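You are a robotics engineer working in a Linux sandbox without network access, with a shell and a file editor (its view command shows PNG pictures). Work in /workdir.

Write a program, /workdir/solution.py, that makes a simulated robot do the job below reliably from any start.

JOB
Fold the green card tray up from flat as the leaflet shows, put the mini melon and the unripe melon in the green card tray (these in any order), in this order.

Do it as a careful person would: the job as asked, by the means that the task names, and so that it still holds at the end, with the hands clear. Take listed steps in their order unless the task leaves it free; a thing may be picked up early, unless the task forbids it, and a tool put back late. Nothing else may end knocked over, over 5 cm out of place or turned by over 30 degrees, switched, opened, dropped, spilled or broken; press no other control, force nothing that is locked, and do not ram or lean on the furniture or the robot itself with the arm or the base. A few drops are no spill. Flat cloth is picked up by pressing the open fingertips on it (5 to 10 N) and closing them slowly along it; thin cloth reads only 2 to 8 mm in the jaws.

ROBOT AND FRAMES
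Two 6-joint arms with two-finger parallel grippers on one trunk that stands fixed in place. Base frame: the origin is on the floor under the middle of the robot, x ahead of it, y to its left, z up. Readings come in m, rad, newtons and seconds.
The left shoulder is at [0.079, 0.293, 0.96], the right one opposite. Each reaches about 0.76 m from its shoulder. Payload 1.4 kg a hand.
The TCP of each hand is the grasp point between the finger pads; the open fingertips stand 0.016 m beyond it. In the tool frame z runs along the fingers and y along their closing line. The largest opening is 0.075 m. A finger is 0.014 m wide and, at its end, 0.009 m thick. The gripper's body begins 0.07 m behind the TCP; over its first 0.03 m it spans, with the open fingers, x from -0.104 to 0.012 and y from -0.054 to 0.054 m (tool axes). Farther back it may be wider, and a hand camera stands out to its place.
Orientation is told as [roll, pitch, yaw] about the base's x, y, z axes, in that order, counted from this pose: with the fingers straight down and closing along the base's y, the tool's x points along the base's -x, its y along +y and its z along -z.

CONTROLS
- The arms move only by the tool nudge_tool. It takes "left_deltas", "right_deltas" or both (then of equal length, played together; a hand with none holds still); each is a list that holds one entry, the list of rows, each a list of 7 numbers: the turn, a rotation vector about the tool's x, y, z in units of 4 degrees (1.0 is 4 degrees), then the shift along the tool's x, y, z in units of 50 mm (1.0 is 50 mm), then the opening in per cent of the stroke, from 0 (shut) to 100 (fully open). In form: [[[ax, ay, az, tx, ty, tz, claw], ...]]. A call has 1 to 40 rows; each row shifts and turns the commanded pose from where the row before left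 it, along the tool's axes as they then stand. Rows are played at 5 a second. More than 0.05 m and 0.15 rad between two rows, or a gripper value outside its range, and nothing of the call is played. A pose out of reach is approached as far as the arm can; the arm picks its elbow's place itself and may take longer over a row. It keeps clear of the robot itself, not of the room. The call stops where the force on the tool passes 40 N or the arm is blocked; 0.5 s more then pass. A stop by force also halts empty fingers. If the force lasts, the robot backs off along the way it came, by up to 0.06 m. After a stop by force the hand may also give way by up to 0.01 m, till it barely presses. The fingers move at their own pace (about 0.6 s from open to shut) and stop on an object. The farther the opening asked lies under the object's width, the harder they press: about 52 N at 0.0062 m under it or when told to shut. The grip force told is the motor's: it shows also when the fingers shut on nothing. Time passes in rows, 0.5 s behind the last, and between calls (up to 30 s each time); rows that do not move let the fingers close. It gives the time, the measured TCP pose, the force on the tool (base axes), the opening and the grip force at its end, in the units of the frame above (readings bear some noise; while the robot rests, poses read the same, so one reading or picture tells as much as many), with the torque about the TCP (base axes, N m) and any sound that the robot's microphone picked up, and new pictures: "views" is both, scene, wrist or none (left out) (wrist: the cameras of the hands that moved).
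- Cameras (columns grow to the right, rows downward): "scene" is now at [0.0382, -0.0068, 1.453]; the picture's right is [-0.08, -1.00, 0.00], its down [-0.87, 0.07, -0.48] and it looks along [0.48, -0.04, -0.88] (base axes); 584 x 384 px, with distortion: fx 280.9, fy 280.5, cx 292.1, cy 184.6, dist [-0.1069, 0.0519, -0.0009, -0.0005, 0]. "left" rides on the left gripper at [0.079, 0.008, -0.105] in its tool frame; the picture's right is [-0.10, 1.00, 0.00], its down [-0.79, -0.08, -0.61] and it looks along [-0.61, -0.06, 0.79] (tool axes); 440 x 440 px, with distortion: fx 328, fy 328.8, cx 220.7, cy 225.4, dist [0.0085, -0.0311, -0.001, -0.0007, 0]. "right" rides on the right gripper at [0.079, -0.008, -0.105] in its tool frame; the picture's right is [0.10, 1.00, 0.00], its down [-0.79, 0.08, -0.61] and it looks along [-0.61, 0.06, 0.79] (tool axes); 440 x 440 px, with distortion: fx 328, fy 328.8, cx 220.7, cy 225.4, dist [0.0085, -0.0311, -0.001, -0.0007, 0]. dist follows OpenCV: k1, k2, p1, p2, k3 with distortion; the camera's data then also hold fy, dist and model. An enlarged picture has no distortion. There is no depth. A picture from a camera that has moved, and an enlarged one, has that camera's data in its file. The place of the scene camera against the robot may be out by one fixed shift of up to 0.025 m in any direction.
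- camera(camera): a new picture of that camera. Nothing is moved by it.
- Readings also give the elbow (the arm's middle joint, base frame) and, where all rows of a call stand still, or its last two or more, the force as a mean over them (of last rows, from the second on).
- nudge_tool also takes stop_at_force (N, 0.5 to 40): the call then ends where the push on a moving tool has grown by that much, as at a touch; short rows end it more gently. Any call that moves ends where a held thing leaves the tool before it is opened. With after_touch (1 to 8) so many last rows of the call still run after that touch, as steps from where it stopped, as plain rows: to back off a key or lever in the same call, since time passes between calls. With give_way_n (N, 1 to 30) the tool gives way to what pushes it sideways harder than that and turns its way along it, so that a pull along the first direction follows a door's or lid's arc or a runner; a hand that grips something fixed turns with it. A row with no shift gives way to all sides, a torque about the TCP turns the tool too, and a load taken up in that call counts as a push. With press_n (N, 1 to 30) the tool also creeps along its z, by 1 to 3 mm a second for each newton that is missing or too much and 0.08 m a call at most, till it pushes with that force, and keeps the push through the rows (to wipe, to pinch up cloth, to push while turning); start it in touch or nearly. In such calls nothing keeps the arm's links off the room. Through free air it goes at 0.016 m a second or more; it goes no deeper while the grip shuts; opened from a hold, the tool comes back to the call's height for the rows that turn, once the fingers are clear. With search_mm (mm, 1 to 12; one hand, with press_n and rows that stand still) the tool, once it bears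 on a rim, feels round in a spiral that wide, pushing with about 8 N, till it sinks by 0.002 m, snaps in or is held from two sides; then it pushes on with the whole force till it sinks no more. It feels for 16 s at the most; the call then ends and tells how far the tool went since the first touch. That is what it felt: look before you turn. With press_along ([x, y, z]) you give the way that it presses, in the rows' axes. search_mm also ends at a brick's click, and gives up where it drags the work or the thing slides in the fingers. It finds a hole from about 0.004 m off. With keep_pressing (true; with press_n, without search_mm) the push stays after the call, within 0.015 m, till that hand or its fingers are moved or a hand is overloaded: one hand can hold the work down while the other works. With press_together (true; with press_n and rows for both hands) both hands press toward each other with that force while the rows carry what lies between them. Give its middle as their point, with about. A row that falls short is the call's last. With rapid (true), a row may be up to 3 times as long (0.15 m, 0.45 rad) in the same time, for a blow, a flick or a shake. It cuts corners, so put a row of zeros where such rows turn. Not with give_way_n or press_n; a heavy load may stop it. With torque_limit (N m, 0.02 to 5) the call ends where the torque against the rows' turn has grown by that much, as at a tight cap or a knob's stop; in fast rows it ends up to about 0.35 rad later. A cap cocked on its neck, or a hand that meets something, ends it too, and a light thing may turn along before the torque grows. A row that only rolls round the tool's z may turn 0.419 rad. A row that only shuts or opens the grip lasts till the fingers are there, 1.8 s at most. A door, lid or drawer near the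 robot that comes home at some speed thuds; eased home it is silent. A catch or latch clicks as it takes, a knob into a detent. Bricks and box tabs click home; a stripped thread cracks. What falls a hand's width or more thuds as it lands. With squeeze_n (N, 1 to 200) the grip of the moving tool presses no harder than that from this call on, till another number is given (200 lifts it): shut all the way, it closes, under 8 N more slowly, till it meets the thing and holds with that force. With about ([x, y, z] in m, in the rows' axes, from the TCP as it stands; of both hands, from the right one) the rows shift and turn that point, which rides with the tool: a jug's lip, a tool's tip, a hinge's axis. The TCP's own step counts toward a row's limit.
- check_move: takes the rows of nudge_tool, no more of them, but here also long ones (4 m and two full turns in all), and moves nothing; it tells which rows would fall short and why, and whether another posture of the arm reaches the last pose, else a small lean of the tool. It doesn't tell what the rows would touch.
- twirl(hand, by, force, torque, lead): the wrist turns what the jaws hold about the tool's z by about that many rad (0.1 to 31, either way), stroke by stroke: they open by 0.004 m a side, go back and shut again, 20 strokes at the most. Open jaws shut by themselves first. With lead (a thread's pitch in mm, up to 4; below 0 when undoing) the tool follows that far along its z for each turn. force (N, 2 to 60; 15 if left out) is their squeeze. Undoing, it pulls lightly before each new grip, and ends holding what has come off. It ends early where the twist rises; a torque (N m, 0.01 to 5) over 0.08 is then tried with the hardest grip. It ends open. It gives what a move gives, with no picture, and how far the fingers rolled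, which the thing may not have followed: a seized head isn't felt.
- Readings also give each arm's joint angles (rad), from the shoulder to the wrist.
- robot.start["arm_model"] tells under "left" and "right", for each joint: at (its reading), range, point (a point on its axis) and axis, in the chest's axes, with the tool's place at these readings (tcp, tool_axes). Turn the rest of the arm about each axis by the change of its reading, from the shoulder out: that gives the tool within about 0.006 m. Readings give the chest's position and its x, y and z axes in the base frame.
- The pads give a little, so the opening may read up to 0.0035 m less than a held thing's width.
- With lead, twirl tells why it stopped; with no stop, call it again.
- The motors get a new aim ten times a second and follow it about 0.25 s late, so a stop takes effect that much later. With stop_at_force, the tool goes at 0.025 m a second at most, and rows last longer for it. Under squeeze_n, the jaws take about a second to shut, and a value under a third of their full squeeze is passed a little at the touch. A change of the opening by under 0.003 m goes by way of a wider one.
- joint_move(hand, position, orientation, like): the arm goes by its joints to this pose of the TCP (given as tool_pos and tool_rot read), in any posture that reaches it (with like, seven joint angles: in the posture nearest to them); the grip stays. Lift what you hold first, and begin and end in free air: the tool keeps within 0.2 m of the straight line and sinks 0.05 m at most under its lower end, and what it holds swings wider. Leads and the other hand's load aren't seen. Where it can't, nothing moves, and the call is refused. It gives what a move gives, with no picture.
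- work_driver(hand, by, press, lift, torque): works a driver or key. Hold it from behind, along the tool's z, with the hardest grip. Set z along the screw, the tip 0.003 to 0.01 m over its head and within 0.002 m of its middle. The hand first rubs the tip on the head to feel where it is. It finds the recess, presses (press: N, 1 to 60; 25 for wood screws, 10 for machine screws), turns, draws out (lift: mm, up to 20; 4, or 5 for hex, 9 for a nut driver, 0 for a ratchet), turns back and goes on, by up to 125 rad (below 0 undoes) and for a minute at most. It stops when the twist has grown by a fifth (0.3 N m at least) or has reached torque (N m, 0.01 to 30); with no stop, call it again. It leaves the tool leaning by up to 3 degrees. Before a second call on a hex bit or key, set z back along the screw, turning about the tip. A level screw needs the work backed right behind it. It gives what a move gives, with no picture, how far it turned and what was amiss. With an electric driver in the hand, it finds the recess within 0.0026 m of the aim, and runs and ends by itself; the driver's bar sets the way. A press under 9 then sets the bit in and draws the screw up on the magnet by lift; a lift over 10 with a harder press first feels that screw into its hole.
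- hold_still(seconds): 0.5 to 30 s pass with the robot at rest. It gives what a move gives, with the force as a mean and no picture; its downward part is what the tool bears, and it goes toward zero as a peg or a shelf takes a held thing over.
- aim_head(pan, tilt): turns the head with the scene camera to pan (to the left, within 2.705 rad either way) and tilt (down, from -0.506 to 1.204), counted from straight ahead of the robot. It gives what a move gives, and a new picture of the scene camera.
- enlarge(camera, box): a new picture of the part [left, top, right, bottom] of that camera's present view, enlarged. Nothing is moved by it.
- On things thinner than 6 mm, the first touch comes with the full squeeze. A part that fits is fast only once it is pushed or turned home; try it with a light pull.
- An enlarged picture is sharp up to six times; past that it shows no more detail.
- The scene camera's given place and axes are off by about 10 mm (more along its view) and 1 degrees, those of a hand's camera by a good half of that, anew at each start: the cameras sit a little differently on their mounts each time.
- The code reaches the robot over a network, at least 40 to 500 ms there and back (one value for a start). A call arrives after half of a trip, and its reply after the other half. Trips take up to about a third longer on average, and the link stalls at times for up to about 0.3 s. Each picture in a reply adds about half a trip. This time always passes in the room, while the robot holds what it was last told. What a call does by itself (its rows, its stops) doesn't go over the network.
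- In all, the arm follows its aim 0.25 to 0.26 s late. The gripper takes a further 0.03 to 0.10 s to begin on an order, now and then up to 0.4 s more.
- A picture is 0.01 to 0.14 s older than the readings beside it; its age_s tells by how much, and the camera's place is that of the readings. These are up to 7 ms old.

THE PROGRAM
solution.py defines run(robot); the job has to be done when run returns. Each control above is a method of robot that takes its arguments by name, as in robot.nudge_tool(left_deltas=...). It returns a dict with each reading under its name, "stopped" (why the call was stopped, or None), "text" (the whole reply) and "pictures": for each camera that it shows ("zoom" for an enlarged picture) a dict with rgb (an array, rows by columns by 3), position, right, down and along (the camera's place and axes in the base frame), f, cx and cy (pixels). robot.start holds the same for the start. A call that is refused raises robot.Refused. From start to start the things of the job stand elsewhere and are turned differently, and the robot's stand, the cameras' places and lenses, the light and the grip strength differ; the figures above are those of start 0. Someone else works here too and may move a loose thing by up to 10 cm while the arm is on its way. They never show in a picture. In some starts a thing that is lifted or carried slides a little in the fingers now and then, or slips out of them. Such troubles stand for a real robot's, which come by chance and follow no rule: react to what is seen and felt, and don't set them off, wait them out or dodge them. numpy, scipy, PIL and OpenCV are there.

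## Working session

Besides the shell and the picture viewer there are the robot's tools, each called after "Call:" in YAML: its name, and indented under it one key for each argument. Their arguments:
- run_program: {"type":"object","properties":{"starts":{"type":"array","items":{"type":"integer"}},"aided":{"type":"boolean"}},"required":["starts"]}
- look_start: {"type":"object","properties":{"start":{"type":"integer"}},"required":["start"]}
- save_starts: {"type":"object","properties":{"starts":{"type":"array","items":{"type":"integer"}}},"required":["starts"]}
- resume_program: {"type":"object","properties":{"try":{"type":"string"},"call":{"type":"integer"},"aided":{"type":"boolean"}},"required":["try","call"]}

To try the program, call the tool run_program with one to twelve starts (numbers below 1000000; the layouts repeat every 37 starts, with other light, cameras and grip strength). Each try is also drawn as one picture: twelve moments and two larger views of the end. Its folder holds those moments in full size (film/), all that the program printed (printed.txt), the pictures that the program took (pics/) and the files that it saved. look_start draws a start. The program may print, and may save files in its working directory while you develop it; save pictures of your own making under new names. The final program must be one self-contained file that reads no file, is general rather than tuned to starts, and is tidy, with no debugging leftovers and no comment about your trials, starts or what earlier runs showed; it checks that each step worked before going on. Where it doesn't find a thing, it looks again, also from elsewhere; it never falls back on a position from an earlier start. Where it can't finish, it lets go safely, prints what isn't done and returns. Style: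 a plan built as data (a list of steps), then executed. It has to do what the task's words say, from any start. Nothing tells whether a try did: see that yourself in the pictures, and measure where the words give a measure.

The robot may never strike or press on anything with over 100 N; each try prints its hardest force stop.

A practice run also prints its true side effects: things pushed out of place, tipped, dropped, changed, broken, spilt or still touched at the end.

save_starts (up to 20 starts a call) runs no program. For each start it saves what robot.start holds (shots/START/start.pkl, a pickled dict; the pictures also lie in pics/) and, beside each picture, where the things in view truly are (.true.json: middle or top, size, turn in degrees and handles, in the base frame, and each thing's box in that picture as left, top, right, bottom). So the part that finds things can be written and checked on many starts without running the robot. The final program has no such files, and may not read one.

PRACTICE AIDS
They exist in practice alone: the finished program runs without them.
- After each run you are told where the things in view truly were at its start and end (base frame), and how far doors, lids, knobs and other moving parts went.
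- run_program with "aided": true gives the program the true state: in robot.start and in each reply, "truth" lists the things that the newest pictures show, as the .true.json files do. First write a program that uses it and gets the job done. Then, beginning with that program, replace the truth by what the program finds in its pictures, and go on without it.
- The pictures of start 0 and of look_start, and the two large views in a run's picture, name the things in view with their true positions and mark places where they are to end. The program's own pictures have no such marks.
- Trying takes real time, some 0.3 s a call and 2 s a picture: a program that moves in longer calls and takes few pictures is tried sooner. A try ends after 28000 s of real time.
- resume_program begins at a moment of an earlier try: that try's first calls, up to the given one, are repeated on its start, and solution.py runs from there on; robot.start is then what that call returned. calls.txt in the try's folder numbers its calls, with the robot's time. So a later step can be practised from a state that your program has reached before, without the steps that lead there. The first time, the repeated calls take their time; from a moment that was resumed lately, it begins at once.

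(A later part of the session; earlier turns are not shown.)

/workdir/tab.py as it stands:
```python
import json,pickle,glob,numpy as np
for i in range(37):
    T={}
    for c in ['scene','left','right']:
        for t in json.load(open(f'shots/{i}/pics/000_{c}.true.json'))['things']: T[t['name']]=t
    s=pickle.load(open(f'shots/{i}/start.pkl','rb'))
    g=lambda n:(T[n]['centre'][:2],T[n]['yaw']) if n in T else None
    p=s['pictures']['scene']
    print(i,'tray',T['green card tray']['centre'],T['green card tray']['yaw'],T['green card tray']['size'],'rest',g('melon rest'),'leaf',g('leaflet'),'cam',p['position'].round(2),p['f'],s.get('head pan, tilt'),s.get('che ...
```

```bash
cd /workdir; python3 -c "
import json,pickle
for i in [1,2,8]:
  for c in ['scene','left','right']:
    print(i,c,[ t['name'] for t in json.load(open(f'shots/{i}/pics/000_{c}.true.json'))['things']])
  print(open(f'shots/{i}/pics/000_scene.json').read())
for t in json.load(open('shots/8/pics/000_scene.true.json'))['things']: print(t)
"
python3 -c "
from PIL import Image
ims=[Image.open(f'shots/{i}/pics/000_scene.png') for i in range(37)]
for k in range(18,37,9):
  W=Image.new('RGB',(584*3,384*3))
  for j,im in enumerate(ims[k:k+9]): W.paste(im,(584*(j%3),384*(j//3)))
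  W.save(f'v/m{k}.png')
"
```

```text
1 scene ['green card tray', 'mini melon', 'green card tray inside', 'unripe melon', 'green card tray front wall', 'green card tray right front ear', 'green card tray right inner wall', 'green card tray right wall top', 'green card tray right outer wall', 'green card tray left front ear', 'green card tray back wall', 'green card tray left outer wall', 'green card tray right back ear', 'green card tray left wall top', 'green card tray left back ear', 'green card tray left inner wall']
1 left ['green card tray', 'mini melon', 'green card tray inside', 'unripe melon', 'green card tray front wall', 'green card tray right front ear', 'green card tray right inner wall', 'green card tray right wall top', 'green card tray right outer wall', 'green card tray left front ear', 'green card tray back wall', 'green card tray left outer wall', 'green card tray right back ear', 'green card tray left wall top', 'green card tray left back ear', 'green card tray left inner wall']
1 right ['green card tray', 'mini melon', 'green card tray inside', 'unripe melon', 'green card tray front wall', 'green card tray right front ear', 'green card tray right inner wall', 'green card tray right wall top', 'green card tray right outer wall', 'green card tray left front ear', 'green card tray back wall', 'green card tray left outer wall', 'green card tray right back ear', 'green card tray left wall top', 'green card tray left back ear', 'green card tray left inner wall']
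{"position": [0.2154, 0.7632, 1.2965], "right": [-0.9458, -0.3249, 0.0], "down": [-0.1788, 0.5205, -0.835], "along": [0.2713, -0.7897, -0.5503], "f": 360.5, "cx": 292.1, "cy": 184.6, "fy": 360.0, "dist": [-0.1069, 0.0519, -0.0009, -0.0005, 0], "model": "radial", "age_s": 0.078}
2 scene ['green card tray', 'mini melon', 'green card tray inside', 'unripe melon', 'green card tray right inner wall', 'green card tray right wall top', 'green card tray right outer wall', 'green card tray right front ear', 'leaflet', 'green card tray right back ear', 'green card tray front wall']
2 left ['green card tray', 'mini melon', 'green card tray inside', 'unripe melon', 'green card tray right inner wall', 'green card tray right wall top', 'green card tray right outer wall', 'green card tray right front ear', 'leaflet', 'green card tray right back ear', 'green card tray front wall']
2 right ['green card tray', 'mini melon', 'green card tray inside', 'unripe melon', 'green card tray right inner wall', 'green card tray right wall top', 'green card tray right outer wall', 'green card tray right front ear', 'leaflet', 'green card tray right back ear', 'green card tray front wall']
{"position": [0.0945, -0.2564, 1.7579], "right": [0.5902, -0.8073, 0.0], "down": [-0.7092, -0.5185, -0.4778], "along": [0.3857, 0.282, -0.8785], "f": 455.0, "cx": 292.1, "cy": 184.6, "fy": 454.4, "dist": [-0.1069, 0.0519, -0.0009, -0.0005, 0], "model": "radial", "age_s": 0.107}
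8 scene ['green card tray', 'mini melon', 'green card tray inside', 'unripe melon', 'green card tray left front ear', 'green card tray right inner wall', 'green card tray right front ear', 'green card tray right wall top', 'green card tray left inner wall', 'green card tray left wall top', 'green card tray right outer wall', 'melon rest', 'green card tray left outer wall', 'green card tray front wall', 'green card tray right back ear', 'green card tray left back ear']
8 left ['green card tray', 'mini melon', 'green card tray inside', 'unripe melon', 'green card tray left front ear', 'green card tray right inner wall', 'green card tray right front ear', 'green card tray right wall top', 'green card tray left inner wall', 'green card tray left wall top', 'green card tray right outer wall', 'melon rest', 'green card tray left outer wall', 'green card tray front wall', 'green card tray right back ear', 'green card tray left back ear']
8 right ['green card tray', 'mini melon', 'green card tray inside', 'unripe melon', 'green card tray left front ear', 'green card tray right inner wall', 'green card tray right front ear', 'green card tray right wall top', 'green card tray left inner wall', 'green card tray left wall top', 'green card tray right outer wall', 'melon rest', 'green card tray left outer wall', 'green card tray front wall', 'green card tray right back ear', 'green card tray left back ear']
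{"position": [0.3235, 0.0839, 1.8373], "right": [-0.3267, -0.9451, 0.0], "down": [-0.9386, 0.3245, -0.1169], "along": [0.1105, -0.0382, -0.9931], "f": 389.2, "cx": 292.1, "cy": 184.6, "fy": 388.7, "dist": [-0.1069, 0.0519, -0.0009, -0.0005, 0], "model": "radial", "age_s": 0.051}
{'name': 'green card tray', 'centre': [0.504, 0.197, 0.741], 'size': [0.246, 0.138, 0.003], 'yaw': -97.0, 'tilt': 0, 'foot_top_z': [0.74, 0.743], 'box': [188, 145, 282, 211]}
{'name': 'mini melon', 'centre': [0.491, -0.254, 0.772], 'size': [0.079, 0.054, 0.054], 'yaw': -174.0, 'tilt': 1, 'foot_top_z': [0.744, 0.799], 'box': [376, 113, 399, 140]}
{'name': 'green card tray inside', 'top': [0.508, 0.197, 0.743], 'size': [0.202, 0.111], 'yaw': -97.0}
{'name': 'unripe melon', 'centre': [0.499, -0.353, 0.772], 'size': [0.079, 0.054, 0.054], 'yaw': 6.0, 'tilt': 1, 'foot_top_z': [0.744, 0.799], 'box': [407, 100, 430, 129]}
{'name': 'green card tray left front ear', 'centre': [0.425, 0.36, 0.741], 'handles': [[0.432, 0.385, 0.741]], 'moves': 'turns', 'axis': [0.99, -0.13, 0.0], 'pivot': [0.419, 0.329, 0.741], 'now': 0.0, 'shut_open': [90.0, 0.0], 'box': [176, 212, 202, 234]}
{'name': 'green card tray right inner wall', 'centre': [0.475, -0.025, 0.741], 'handles': [[0.473, -0.048, 0.741]], 'moves': 'turns', 'axis': [-0.99, 0.13, 0.0], 'pivot': [0.479, 0.006, 0.741], 'now': 0.0, 'shut_open': [90.0, 0.0], 'box': [297, 138, 328, 186]}
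{'name': 'green card tray right front ear', 'centre': [0.386, 0.06, 0.741], 'handles': [[0.387, 0.034, 0.741]], 'moves': 'turns', 'axis': [-0.99, 0.13, 0.0], 'pivot': [0.388, 0.091, 0.741], 'now': 0.0, 'shut_open': [90.0, 0.0], 'box': [281, 189, 307, 214]}
{'name': 'green card tray right wall top', 'centre': [0.48, 0.009, 0.741], 'moves': 'turns', 'axis': [-0.99, 0.13, 0.0], 'pivot': [0.48, 0.013, 0.741], 'now': 0.0, 'shut_open': [90.0, 0.0], 'box': [295, 141, 306, 186]}
{'name': 'green card tray left inner wall', 'centre': [0.533, 0.42, 0.741], 'handles': [[0.536, 0.443, 0.741]], 'moves': 'turns', 'axis': [0.99, -0.13, 0.0], 'pivot': [0.529, 0.389, 0.741], 'now': 0.0, 'shut_open': [90.0, 0.0], 'box': [144, 170, 173, 218]}
{'name': 'green card tray left wall top', 'centre': [0.528, 0.386, 0.741], 'moves': 'turns', 'axis': [0.99, -0.13, 0.0], 'pivot': [0.528, 0.382, 0.741], 'now': 0.0, 'shut_open': [90.0, 0.0], 'box': [165, 169, 174, 214]}
{'name': 'green card tray right outer wall', 'centre': [0.484, 0.044, 0.741], 'moves': 'turns', 'axis': [-0.99, 0.13, 0.0], 'pivot': [0.488, 0.075, 0.741], 'now': 0.0, 'shut_open': [90.0, 0.0], 'box': [273, 140, 305, 193]}
{'name': 'melon rest', 'centre': [0.495, -0.304, 0.744], 'size': [0.1, 0.172, 0.009], 'yaw': -174.0, 'tilt': 0, 'foot_top_z': [0.74, 0.749], 'box': [366, 96, 434, 144]}
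{'name': 'green card tray left outer wall', 'centre': [0.524, 0.351, 0.741], 'moves': 'turns', 'axis': [0.99, -0.13, 0.0], 'pivot': [0.52, 0.32, 0.741], 'now': 0.0, 'shut_open': [90.0, 0.0], 'box': [167, 163, 197, 215]}
{'name': 'green card tray front wall', 'centre': [0.404, 0.21, 0.741], 'moves': 'turns', 'axis': [0.13, 0.99, 0.0], 'pivot': [0.436, 0.206, 0.741], 'now': 0.0, 'shut_open': [90.0, 0.0], 'box': [198, 193, 287, 232]}
{'name': 'green card tray right back ear', 'centre': [0.583, 0.035, 0.741], 'handles': [[0.576, 0.01, 0.741]], 'moves': 'turns', 'axis': [-0.99, 0.13, 0.0], 'pivot': [0.589, 0.066, 0.741], 'now': 0.0, 'shut_open': [90.0, 0.0], 'box': [267, 124, 293, 144]}
{'name': 'green card tray left back ear', 'centre': [0.622, 0.335, 0.741], 'handles': [[0.621, 0.361, 0.741]], 'moves': 'turns', 'axis': [0.99, -0.13, 0.0], 'pivot': [0.62, 0.303, 0.741], 'now': 0.0, 'shut_open': [90.0, 0.0], 'box': [165, 142, 189, 166]}
```

View /workdir/v/m18.png

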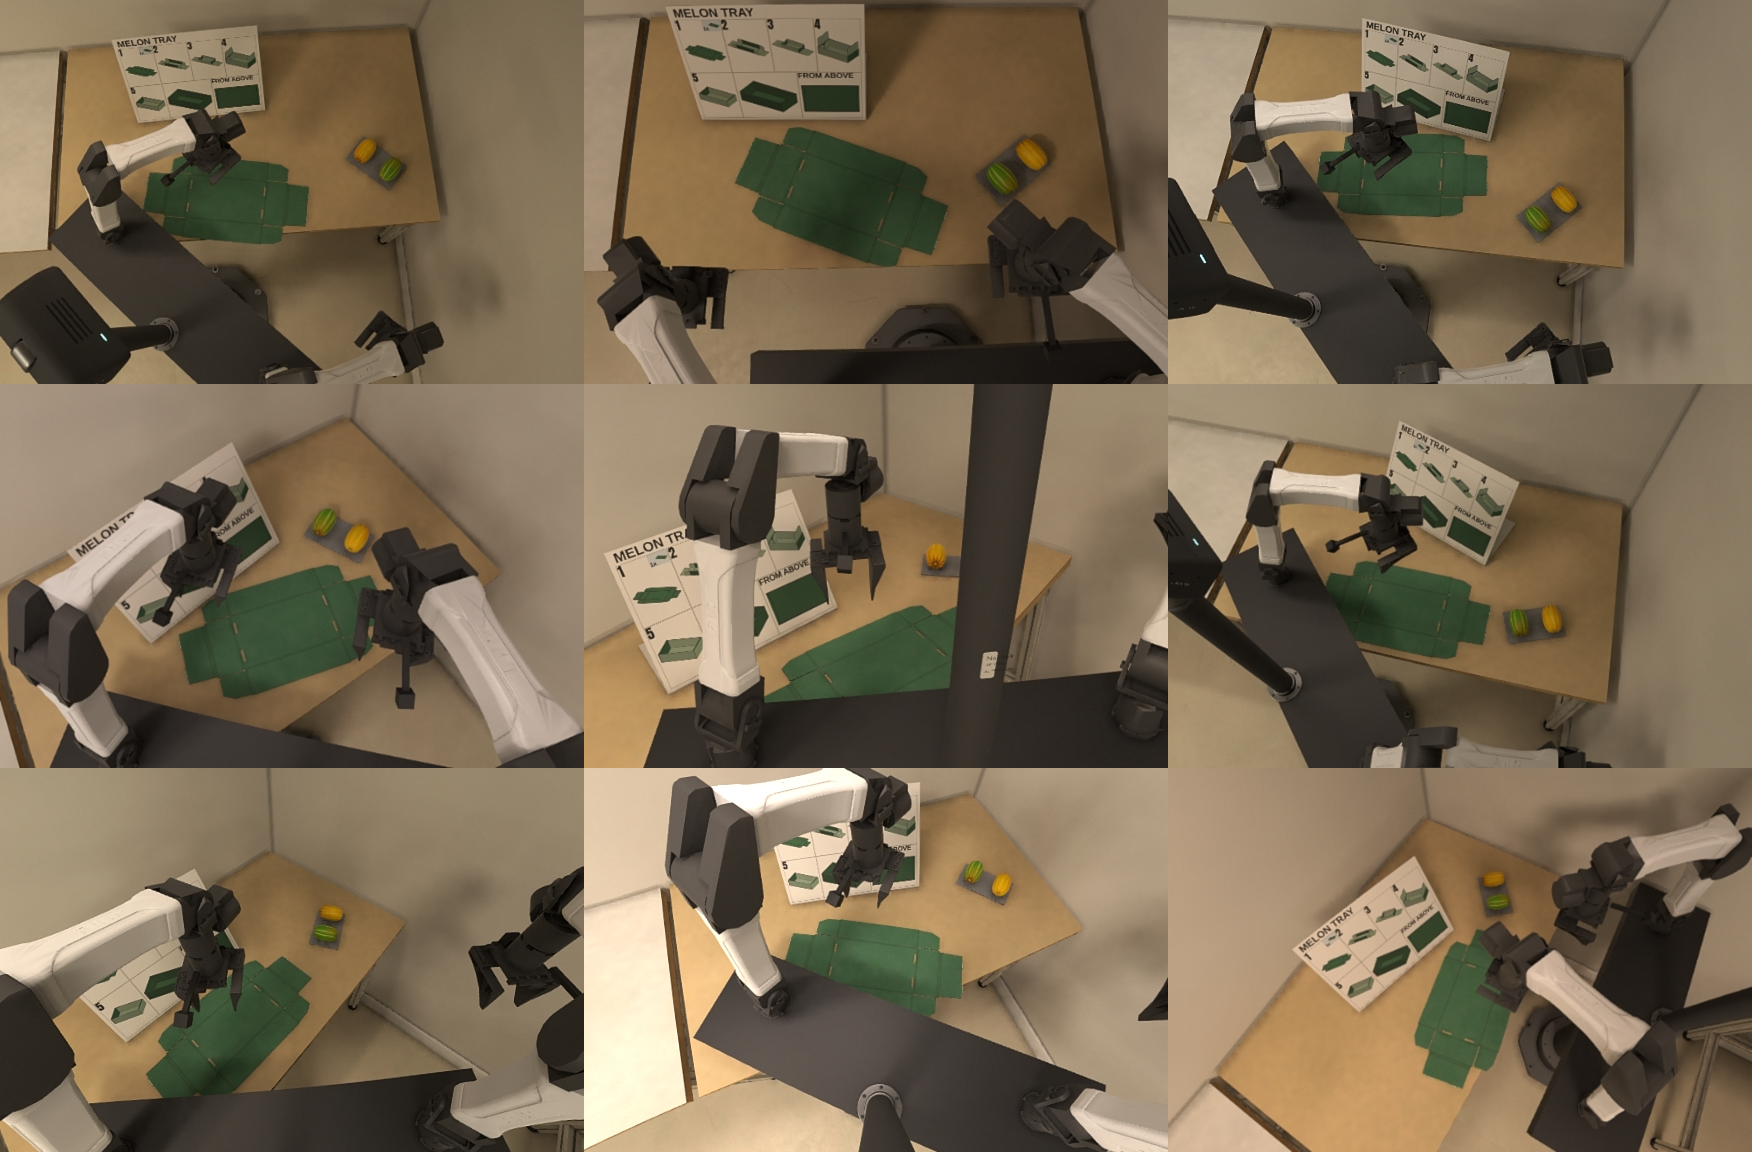

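View /workdir/v/m27.png

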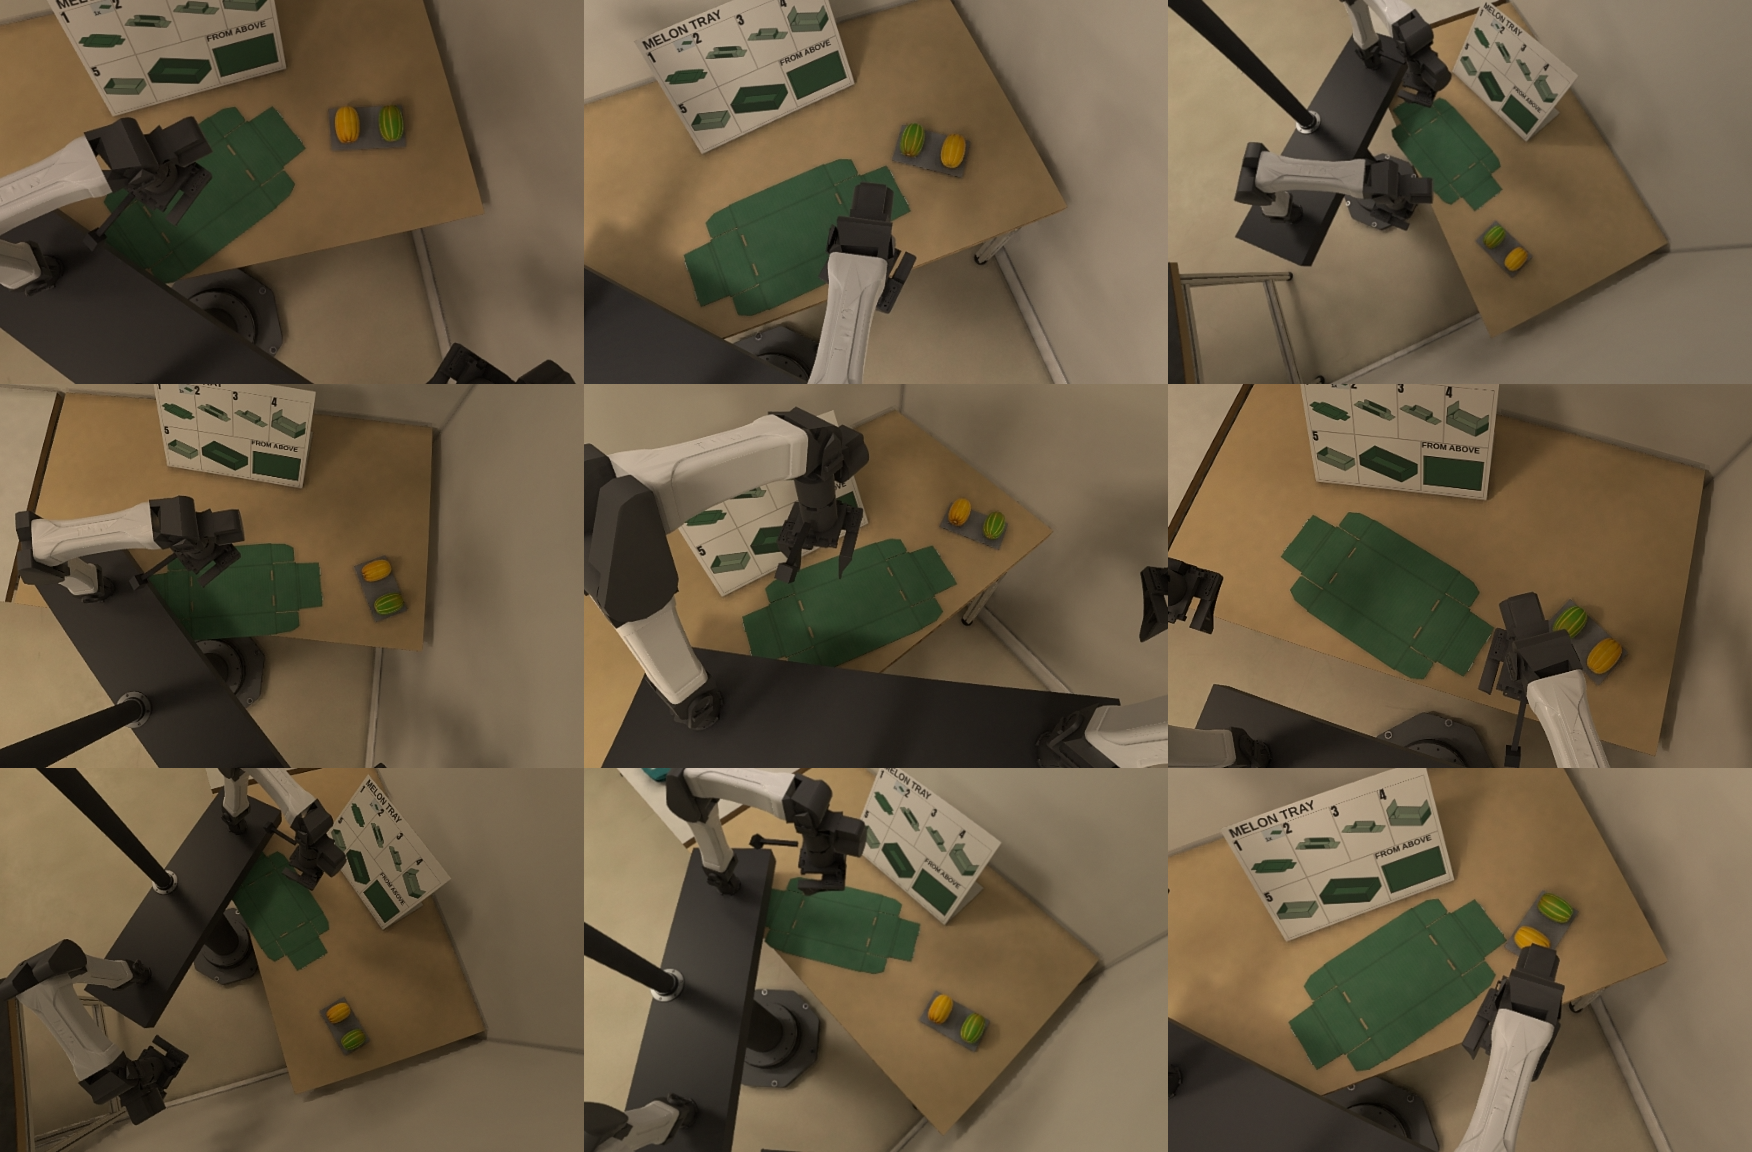

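```bash
cd /workdir; cat > solution.py <<'E'
def run(robot):
    for b in ([75,0,290,125],[75,0,190,70],[175,0,290,70],[100,60,200,125],[190,60,290,125],[145,115,375,275],[145,120,240,230],[270,150,375,275]):
        r=robot.enlarge(camera='scene',box=b)
        print(r['text'], r['pictures']['zoom']['rgb'].shape)
E
```

```text
(no output)
```

Call:
run_program:
  starts: [19]

```text
start 19: the program ran to its end; ended at 3 s after 8 calls; force stops 0; side effects: none; picture: runs/003_start19/film.png
truly, at the start (base frame, m): green card tray middle [0.516, 0.258, 0.741], turned -112.0 degrees; mini melon middle [0.597, -0.21, 0.772], turned 38.0 degrees; green card tray inside top [0.52, 0.257, 0.743], turned -112.0 degrees; unripe melon middle [0.538, -0.131, 0.772], turned -142.0 degrees; green card tray right inner wall middle [0.434, 0.05, 0.741], turned to 0.0 degrees (shut 90.0, open 0.0); green card tray left front ear middle [0.479, 0.435, 0.741], turned to 0.0 degrees (shut 90.0, open 0.0); green card tray right wall top middle [0.446, 0.082, 0.741], turned to 0.0 degrees (shut 90.0, open 0.0); green card tray front wall middle [0.422, 0.295, 0.741], turned to 0.0 degrees (shut 90.0, open 0.0); green card tray right front ear middle [0.368, 0.154, 0.741], turned to 0.0 degrees (shut 90.0, open 0.0); green card tray right outer wall middle [0.459, 0.114, 0.741], turned to 0.0 degrees (shut 90.0, open 0.0); melon rest middle [0.567, -0.171, 0.744], turned 38.0 degrees; green card tray right back ear middle [0.553, 0.081, 0.741], turned to 0.0 degrees (shut 90.0, open 0.0); green card tray left outer wall middle [0.573, 0.402, 0.741], turned to 0.0 degrees (shut 90.0, open 0.0); green card tray left wall top middle [0.586, 0.435, 0.741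], turned to 0.0 degrees (shut 90.0, open 0.0); green card tray left inner wall middle [0.599, 0.467, 0.741], turned to 0.0 degrees (shut 90.0, open 0.0)
truly, at the end (base frame, m): green card tray middle [0.516, 0.258, 0.741], turned -112.0 degrees; mini melon middle [0.597, -0.21, 0.772], turned 38.0 degrees; green card tray inside top [0.52, 0.257, 0.743], turned -112.0 degrees; unripe melon middle [0.538, -0.131, 0.772], turned -142.0 degrees; green card tray right inner wall middle [0.434, 0.05, 0.741], turned to 0.0 degrees (shut 90.0, open 0.0); green card tray left front ear middle [0.479, 0.435, 0.741], turned to 0.0 degrees (shut 90.0, open 0.0); green card tray right wall top middle [0.446, 0.082, 0.741], turned to 0.0 degrees (shut 90.0, open 0.0); green card tray front wall middle [0.422, 0.295, 0.741], turned to 0.0 degrees (shut 90.0, open 0.0); green card tray right front ear middle [0.368, 0.154, 0.741], turned to 0.0 degrees (shut 90.0, open 0.0); green card tray right outer wall middle [0.459, 0.114, 0.741], turned to 0.0 degrees (shut 90.0, open 0.0); melon rest middle [0.567, -0.171, 0.744], turned 38.0 degrees; green card tray right back ear middle [0.553, 0.081, 0.741], turned to 0.0 degrees (shut 90.0, open 0.0); green card tray left outer wall middle [0.573, 0.402, 0.741], turned to 0.0 degrees (shut 90.0, open 0.0); green card tray left wall top middle [0.586, 0.435, 0.741], turned to 0.0 degrees (shut 90.0, open 0.0); green card tray left inner wall middle [0.599, 0.467, 0.741], turned to 0.0 degrees (shut 90.0, open 0.0)
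truly, parts that move: green card tray right inner wall turns from 90 (shut) to 0 (open) degrees: 0 at the start, 0 to 0 on the way, 0 at the end; green card tray left front ear turns from 90 (shut) to 0 (open) degrees: 0 at the start, 0 to 0 on the way, 0 at the end; green card tray right wall top turns from 90 (shut) to 0 (open) degrees: 0 at the start, 0 to 0 on the way, 0 at the end; green card tray front wall turns from 90 (shut) to 0 (open) degrees: 0 at the start, 0 to 0 on the way, 0 at the end; green card tray right front ear turns from 90 (shut) to 0 (open) degrees: 0 at the start, 0 to 0 on the way, 0 at the end; green card tray right outer wall turns from 90 (shut) to 0 (open) degrees: 0 at the start, 0 to 0 on the way, 0 at the end; green card tray right back ear turns from 90 (shut) to 0 (open) degrees: 0 at the start, 0 to 0 on the way, 0 at the end; green card tray left outer wall turns from 90 (shut) to 0 (open) degrees: 0 at the start, 0 to 0 on the way, 0 at the end
2.62 times; it has an f, cx and cy of its own (385, 584, 3)
4.80 times; it has an f, cx and cy of its own (385, 584, 3)
4.97 times; it has an f, cx and cy of its own (385, 584, 3)
5.60 times; it has an f, cx and cy of its own (385, 584, 3)
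5.77 times; it has an f, cx and cy of its own (385, 584, 3)
2.37 times; it has an f, cx and cy of its own (385, 584, 3)
3.45 times; it has an f, cx and cy of its own (385, 584, 3)
3.05 times; it has an f, cx and cy of its own (385, 584, 3)
```

```bash
cd /workdir; ls runs/003_start19 runs/003_start19/*/; cat > mont.py <<'E'
import sys
from PIL import Image,ImageDraw
def mont(files,out,cols=3,scale=1.0,label=True):
    ims=[Image.open(f).convert('RGB') for f in files]
    ims=[i.resize((int(i.width*scale),int(i.height*scale)),Image.LANCZOS) for i in ims]
    w=max(i.width for i in ims);h=max(i.height for i in ims)
    rows=(len(ims)+cols-1)//cols
    W=Image.new('RGB',(w*cols,h*rows))
    for j,im in enumerate(ims):
        if label: ImageDraw.Draw(im).text((3,3),files[j].split('/')[-1],fill=(255,255,0))
        W.paste(im,(w*(j%cols),h*(j//cols)))
    W.save(out)
if __name__=='__main__':
    mont(sys.argv[4:],sys.argv[1],int(sys.argv[2]),float(sys.argv[3]))
E
python3 mont.py v/a.png 3 1 runs/003_start19/pics/*zoom*.png
```

```text
runs/003_start19:
calls.txt
film
film.png
pics
printed.txt
solution.py

runs/003_start19/film/:
00_0s.png
01_0s.png
02_0s.png
03_0s.png
04_0s.png
05_0s.png
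06_3s.png
07_3s.png
08_3s.png
09_3s.png
10_3s.png
11_3s.png

runs/003_start19/pics/:
000_left.json
000_left.png
000_right.json
000_right.png
000_scene.json
000_scene.png
001_zoom.json
001_zoom.png
002_zoom.json
002_zoom.png
003_zoom.json
003_zoom.png
004_zoom.json
004_zoom.png
005_zoom.json
005_zoom.png
006_zoom.json
006_zoom.png
007_zoom.json
007_zoom.png
008_zoom.json
008_zoom.png
```

View /workdir/v/a.png

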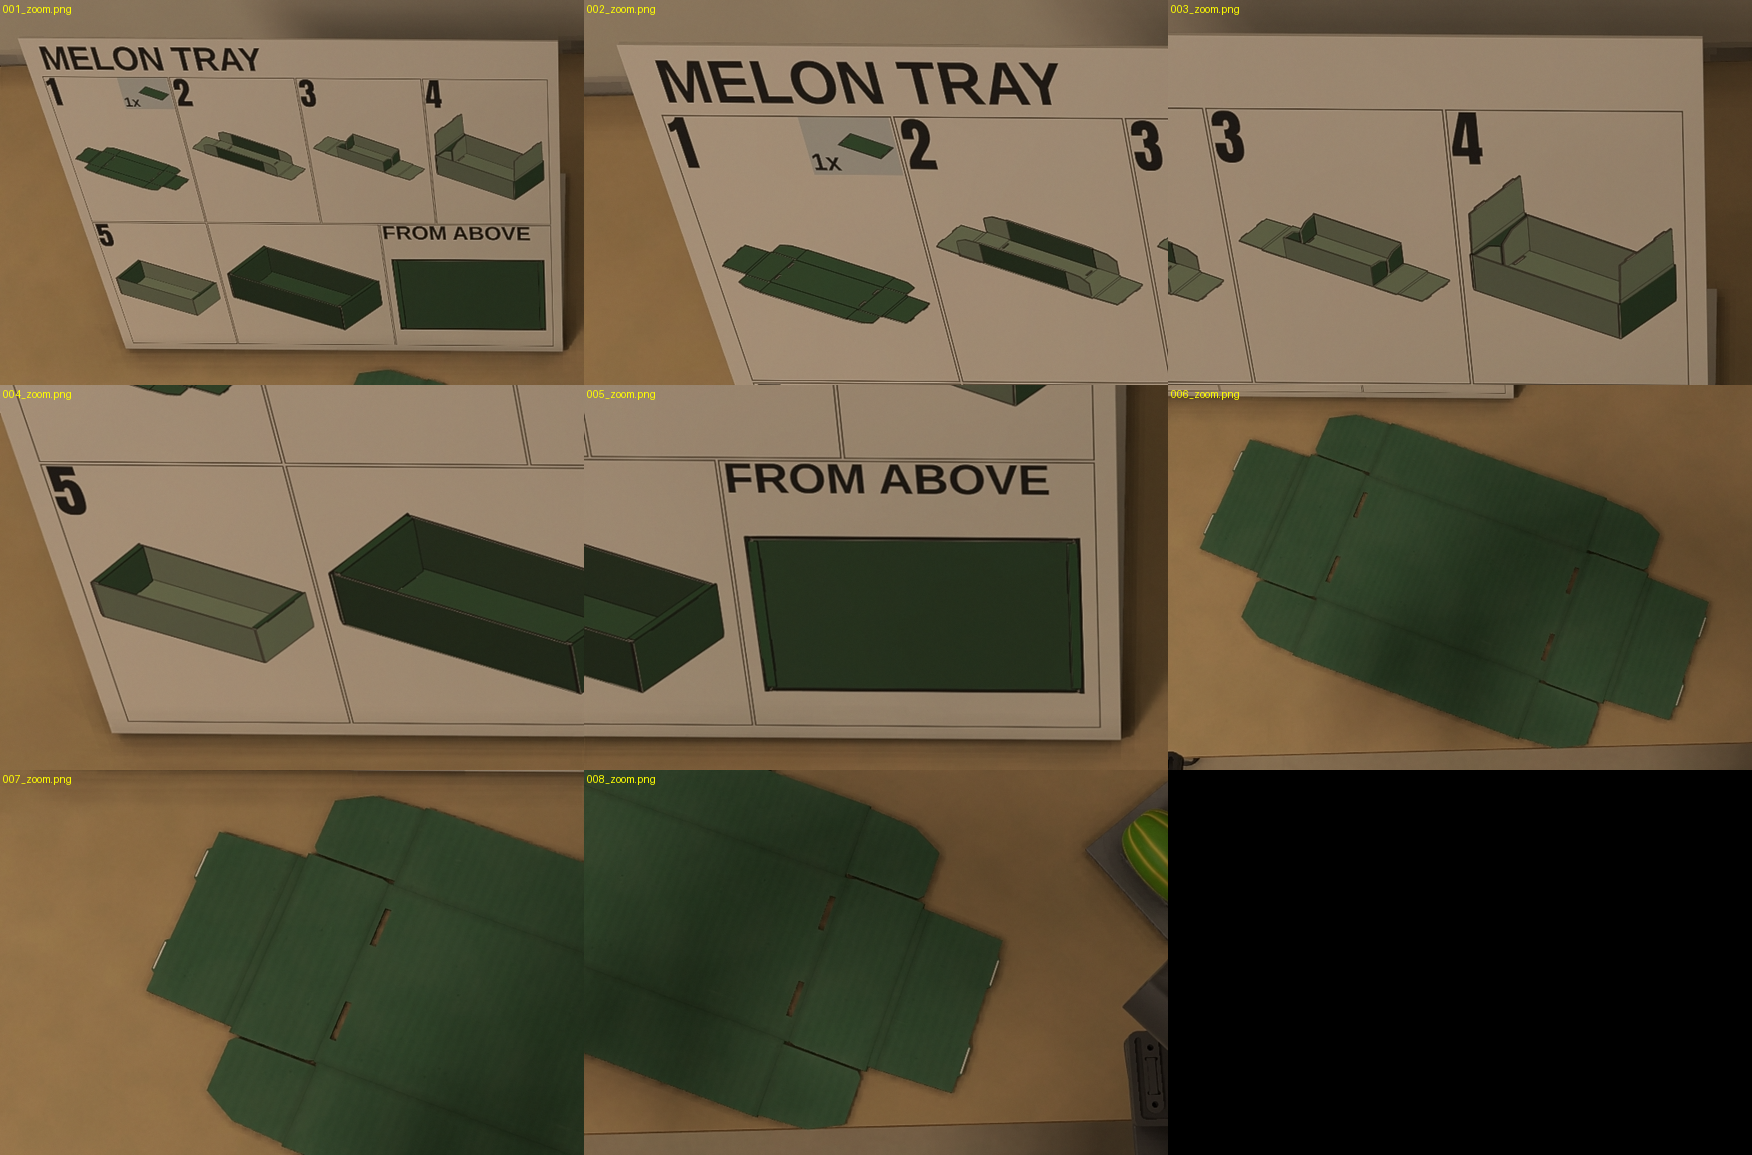

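View /workdir/runs/003_start19/film.png

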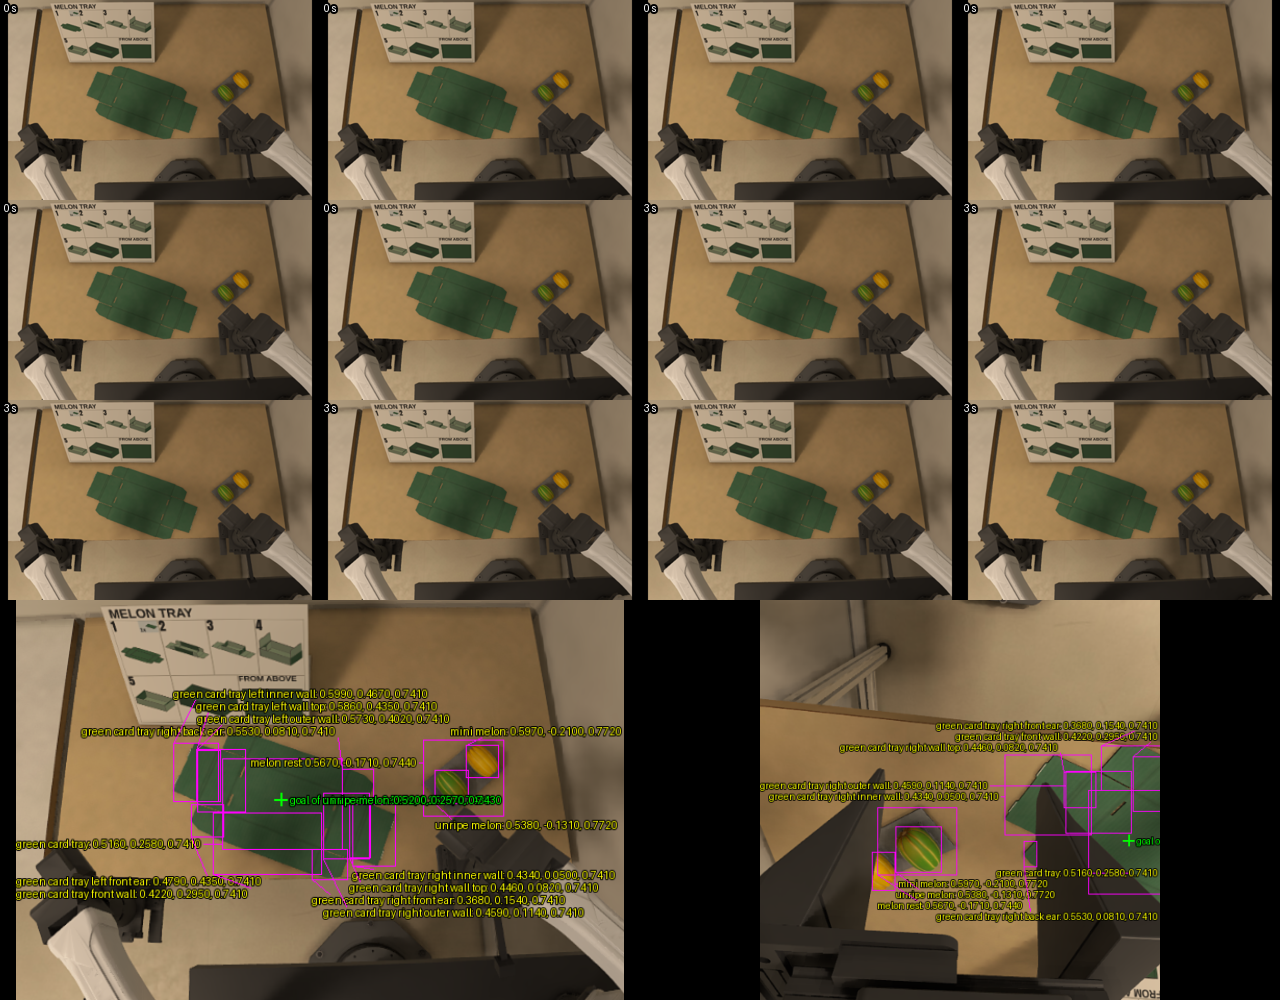

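```bash
cd /workdir
cat > geo.py <<'E'
import json,numpy as np
from collections import defaultdict
D=defaultdict(list)
for i in range(37):
    T={t['name']:t for t in json.load(open(f'shots/{i}/pics/000_scene.true.json'))['things']}
    c=np.array(T['green card tray']['centre']);y=np.radians(T['green card tray']['yaw'])
    for n,t in T.items():
        if n.endswith('outer wall'):
            a=np.array(t['pivot'])-c
            if 'right' in n: y=np.arctan2(a[1],a[0]) if abs(np.arctan2(a[1],a[0])-y)<0.01 else y
    R=np.array([[np.cos(y),np.sin(y),0],[-np.sin(y),np.cos(y),0],[0,0,1]])
    for n,t in T.items():
        if 'pivot' in t:
            D[n+' c'].append(R@(t['centre']-c));D[n+' p'].append(R@(t['pivot']-c))
            if 'handles' in t: D[n+' h'].append(R@(t['handles'][0]-c))
    m=[T[n]['centre'][:2] for n in('mini melon','unripe melon') if n in T]
    print(i,c[:2],round(np.degrees(y)),m,T['mini melon']['yaw'],T['mini melon']['size'],T.get('unripe melon',{}).get('size'))
for n in sorted(D): print(n,len(D[n]),(np.mean(D[n],0)*1000).round(1),(np.std(D[n],0)*1000).round(1))
E
python3 geo.py
```

```text
0 [0.282 0.058] -44 [[0.764, -0.124], [0.668, -0.149]] 106.0 [0.079, 0.054, 0.054] [0.079, 0.054, 0.054]
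1 [0.43  0.161] -91 [[0.648, -0.127], [0.568, -0.185]] 127.0 [0.079, 0.054, 0.054] [0.079, 0.054, 0.054]
2 [0.429 0.118] 124 [[0.675, -0.208], [0.578, -0.191]] 81.0 [0.079, 0.054, 0.054] [0.079, 0.054, 0.054]
3 [0.418 0.214] -51 [[0.522, -0.119], [0.599, -0.055]] -49.0 [0.079, 0.054, 0.054] [0.079, 0.054, 0.054]
4 [0.295 0.093] -48 [[0.735, -0.118], [0.72, -0.02]] 9.0 [0.079, 0.054, 0.054] [0.079, 0.054, 0.054]
5 [0.314 0.112] -33 [[0.726, -0.048], [0.643, -0.102]] 124.0 [0.079, 0.054, 0.054] [0.079, 0.054, 0.054]
6 [0.481 0.207] -82 [[0.519, -0.167], [0.544, -0.263]] -165.0 [0.079, 0.054, 0.054] [0.079, 0.054, 0.054]
7 [0.395 0.134] -67 [[0.755, -0.154], [0.719, -0.062]] 23.0 [0.079, 0.054, 0.054] [0.079, 0.054, 0.054]
8 [0.504 0.197] -97 [[0.491, -0.254], [0.499, -0.353]] -174.0 [0.079, 0.054, 0.054] [0.079, 0.054, 0.054]
9 [0.438 0.131] -44 [[0.666, -0.244], [0.664, -0.145]] 2.0 [0.079, 0.054, 0.054] [0.079, 0.054, 0.054]
10 [0.463 0.218] -101 [[0.446, -0.289], [0.509, -0.213]] -38.0 [0.079, 0.054, 0.054] [0.079, 0.054, 0.054]
11 [0.393 0.092] -30 [[0.802, -0.215], [0.709, -0.25]] 111.0 [0.079, 0.054, 0.054] [0.079, 0.054, 0.054]
12 [0.329 0.086] -38 [[0.695, -0.039], [0.717, -0.135]] -166.0 [0.079, 0.054, 0.054] [0.079, 0.054, 0.054]
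13 [0.297 0.147] -58 [[0.548, -0.157], [0.553, -0.058]] -2.0 [0.079, 0.054, 0.054] [0.079, 0.054, 0.054]
14 [0.303 0.242] -56 [[0.719, -0.007], [0.769, 0.079]] -29.0 [0.079, 0.054, 0.054] [0.079, 0.054, 0.054]
15 [0.472 0.01 ] -48 [[0.646, -0.267], [0.739, -0.233]] -69.0 [0.079, 0.054, 0.054] [0.079, 0.054, 0.054]
16 [0.316 0.059] -63 [[0.622, -0.049], [0.533, -0.093]] 117.0 [0.079, 0.054, 0.054] [0.079, 0.054, 0.054]
17 [0.363 0.018] -58 [[0.769, -0.203], [0.677, -0.166]] 69.0 [0.079, 0.054, 0.054] [0.079, 0.054, 0.054]
18 [0.357 0.153] -55 [[0.756, -0.081], [0.76, -0.18]] -177.0 [0.079, 0.054, 0.054] [0.079, 0.054, 0.054]
19 [0.516 0.258] -112 [[0.597, -0.21], [0.538, -0.131]] 38.0 [0.079, 0.054, 0.054] [0.079, 0.054, 0.054]
20 [0.383 0.185] -40 [[0.698, -0.182], [0.599, -0.179]] 89.0 [0.079, 0.054, 0.054] [0.079, 0.054, 0.054]
21 [0.41  0.066] -60 [[0.679, -0.071], [0.712, 0.023]] -18.0 [0.079, 0.054, 0.054] [0.079, 0.054, 0.054]
22 [0.344 0.055] -61 [[0.706, -0.117], [0.681, -0.213]] 166.0 [0.079, 0.054, 0.054] [0.079, 0.054, 0.054]
23 [0.335 0.077] -44 [[0.681, -0.195], [0.592, -0.153]] 66.0 [0.079, 0.054, 0.054] [0.079, 0.054, 0.054]
24 [0.369 0.105] -47 [[0.743, -0.227], [0.65, -0.192]] 70.0 [0.079, 0.054, 0.054] [0.079, 0.054, 0.054]
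25 [0.274 0.144] -77 [[0.675, -0.143], [0.69, -0.045]] -8.0 [0.079, 0.054, 0.054] [0.079, 0.054, 0.054]
26 [0.473 0.189] -79 [[0.625, -0.246], [0.564, -0.168]] 39.0 [0.079, 0.054, 0.054] [0.079, 0.054, 0.054]
27 [0.359 0.165] -20 [[0.666, -0.032], [0.723, -0.113]] -144.0 [0.079, 0.054, 0.054] [0.079, 0.054, 0.054]
28 [0.43 0.  ] -40 [[0.751, -0.248], [0.738, -0.15]] 9.0 [0.079, 0.054, 0.054] [0.079, 0.054, 0.054]
29 [0.408 0.117] -32 [[0.77, -0.179], [0.681, -0.135]] 65.0 [0.079, 0.054, 0.054] [0.079, 0.054, 0.054]
30 [0.322 0.105] -34 [[0.676, -0.108], [0.643, -0.201]] 161.0 [0.079, 0.054, 0.054] [0.079, 0.054, 0.054]
31 [0.354 0.09 ] -59 [[0.64, -0.163], [0.606, -0.256]] 161.0 [0.079, 0.054, 0.054] [0.079, 0.054, 0.054]
32 [0.462 0.202] -105 [[0.459, -0.3], [0.507, -0.214]] -28.0 [0.079, 0.054, 0.054] [0.079, 0.054, 0.054]
33 [0.295 0.147] -30 [[0.672, -0.099], [0.755, -0.153]] -122.0 [0.079, 0.054, 0.054] [0.079, 0.054, 0.054]
34 [0.355 0.251] -13 [[0.666, -0.013], [0.752, -0.062]] -119.0 [0.079, 0.054, 0.054] [0.079, 0.054, 0.054]
35 [ 0.451 -0.001] -31 [[0.647, -0.239], [0.744, -0.258]] -100.0 [0.079, 0.054, 0.054] [0.079, 0.054, 0.054]
36 [0.311 0.123] -61 [[0.63, -0.037], [0.554, -0.1]] 131.0 [0.079, 0.054, 0.054] [0.079, 0.054, 0.054]
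green card tray back wall c 32 [-1.000e-01  1.008e+02  0.000e+00] [0.4 0.4 0. ]
green card tray back wall p 32 [-0.1 69.1  0. ] [0.5 0.5 0. ]
green card tray front wall c 35 [   0.  -100.6   -0. ] [0.5 0.4 0.2]
green card tray front wall p 35 [ -0.1 -68.9  -0. ] [0.5 0.4 0.2]
green card tray left back ear c 35 [-151.2   99.2    0. ] [0.5 0.7 0. ]
green card tray left back ear h 35 [-177.    95.2    0. ] [0.5 0.9 0. ]
green card tray left back ear p 35 [-119.9  101.2    0. ] [0.5 0.7 0. ]
green card tray left front ear c 26 [-151.   -99.4   -0. ] [0.5 0.8 0.2]
green card tray left front ear h 26 [-176.9  -95.5   -0. ] [0.6 0.8 0.2]
green card tray left front ear p 26 [-119.8 -101.3   -0. ] [0.5 0.6 0.2]
green card tray left inner wall c 34 [-2.242e+02 -1.000e-01  0.000e+00] [0.4 1.  0. ]
green card tray left inner wall h 34 [-2.475e+02 -1.000e-01  0.000e+00] [0.4 1.  0. ]
green card tray left inner wall p 34 [-1.931e+02 -1.000e-01  0.000e+00] [0.4 0.9 0. ]
green card tray left outer wall c 36 [-1.55e+02 -1.00e-01  0.00e+00] [0.4 0.8 0. ]
green card tray left outer wall p 36 [-123.4   -0.     0. ] [0.4 0.7 0. ]
green card tray left wall top c 34 [-1.9e+02 -1.0e-01  0.0e+00] [0.3 0.9 0. ]
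green card tray left wall top p 34 [-1.863e+02 -1.000e-01  0.000e+00] [0.3 0.7 0. ]
green card tray right back ear c 33 [151.   99.4  -0. ] [0.5 0.7 0.2]
green card tray right back ear h 33 [176.7  95.4  -0. ] [0.6 0.6 0.2]
green card tray right back ear p 33 [119.8 101.4   0. ] [0.5 0.6 0. ]
green card tray right front ear c 35 [151.1 -99.2  -0. ] [0.6 0.7 0.2]
green card tray right front ear h 35 [176.9 -95.1  -0. ] [0.6 0.8 0.2]
green card tray right front ear p 35 [ 120.  -101.1   -0. ] [0.6 0.6 0.2]
green card tray right inner wall c 32 [2.241e+02 2.000e-01 0.000e+00] [0.3 0.8 0. ]
green card tray right inner wall h 32 [247.4   0.3   0. ] [0.3 0.9 0. ]
green card tray right inner wall p 32 [193.    0.2   0. ] [0.3 0.7 0. ]
green card tray right outer wall c 35 [1.549e+02 1.000e-01 0.000e+00] [0.4 0.6 0. ]
green card tray right outer wall p 35 [1.233e+02 1.000e-01 0.000e+00] [0.4 0.5 0. ]
green card tray right wall top c 35 [189.9   0.2   0. ] [0.4 0.9 0. ]
green card tray right wall top p 35 [186.2   0.3   0. ] [0.3 0.8 0. ]
```

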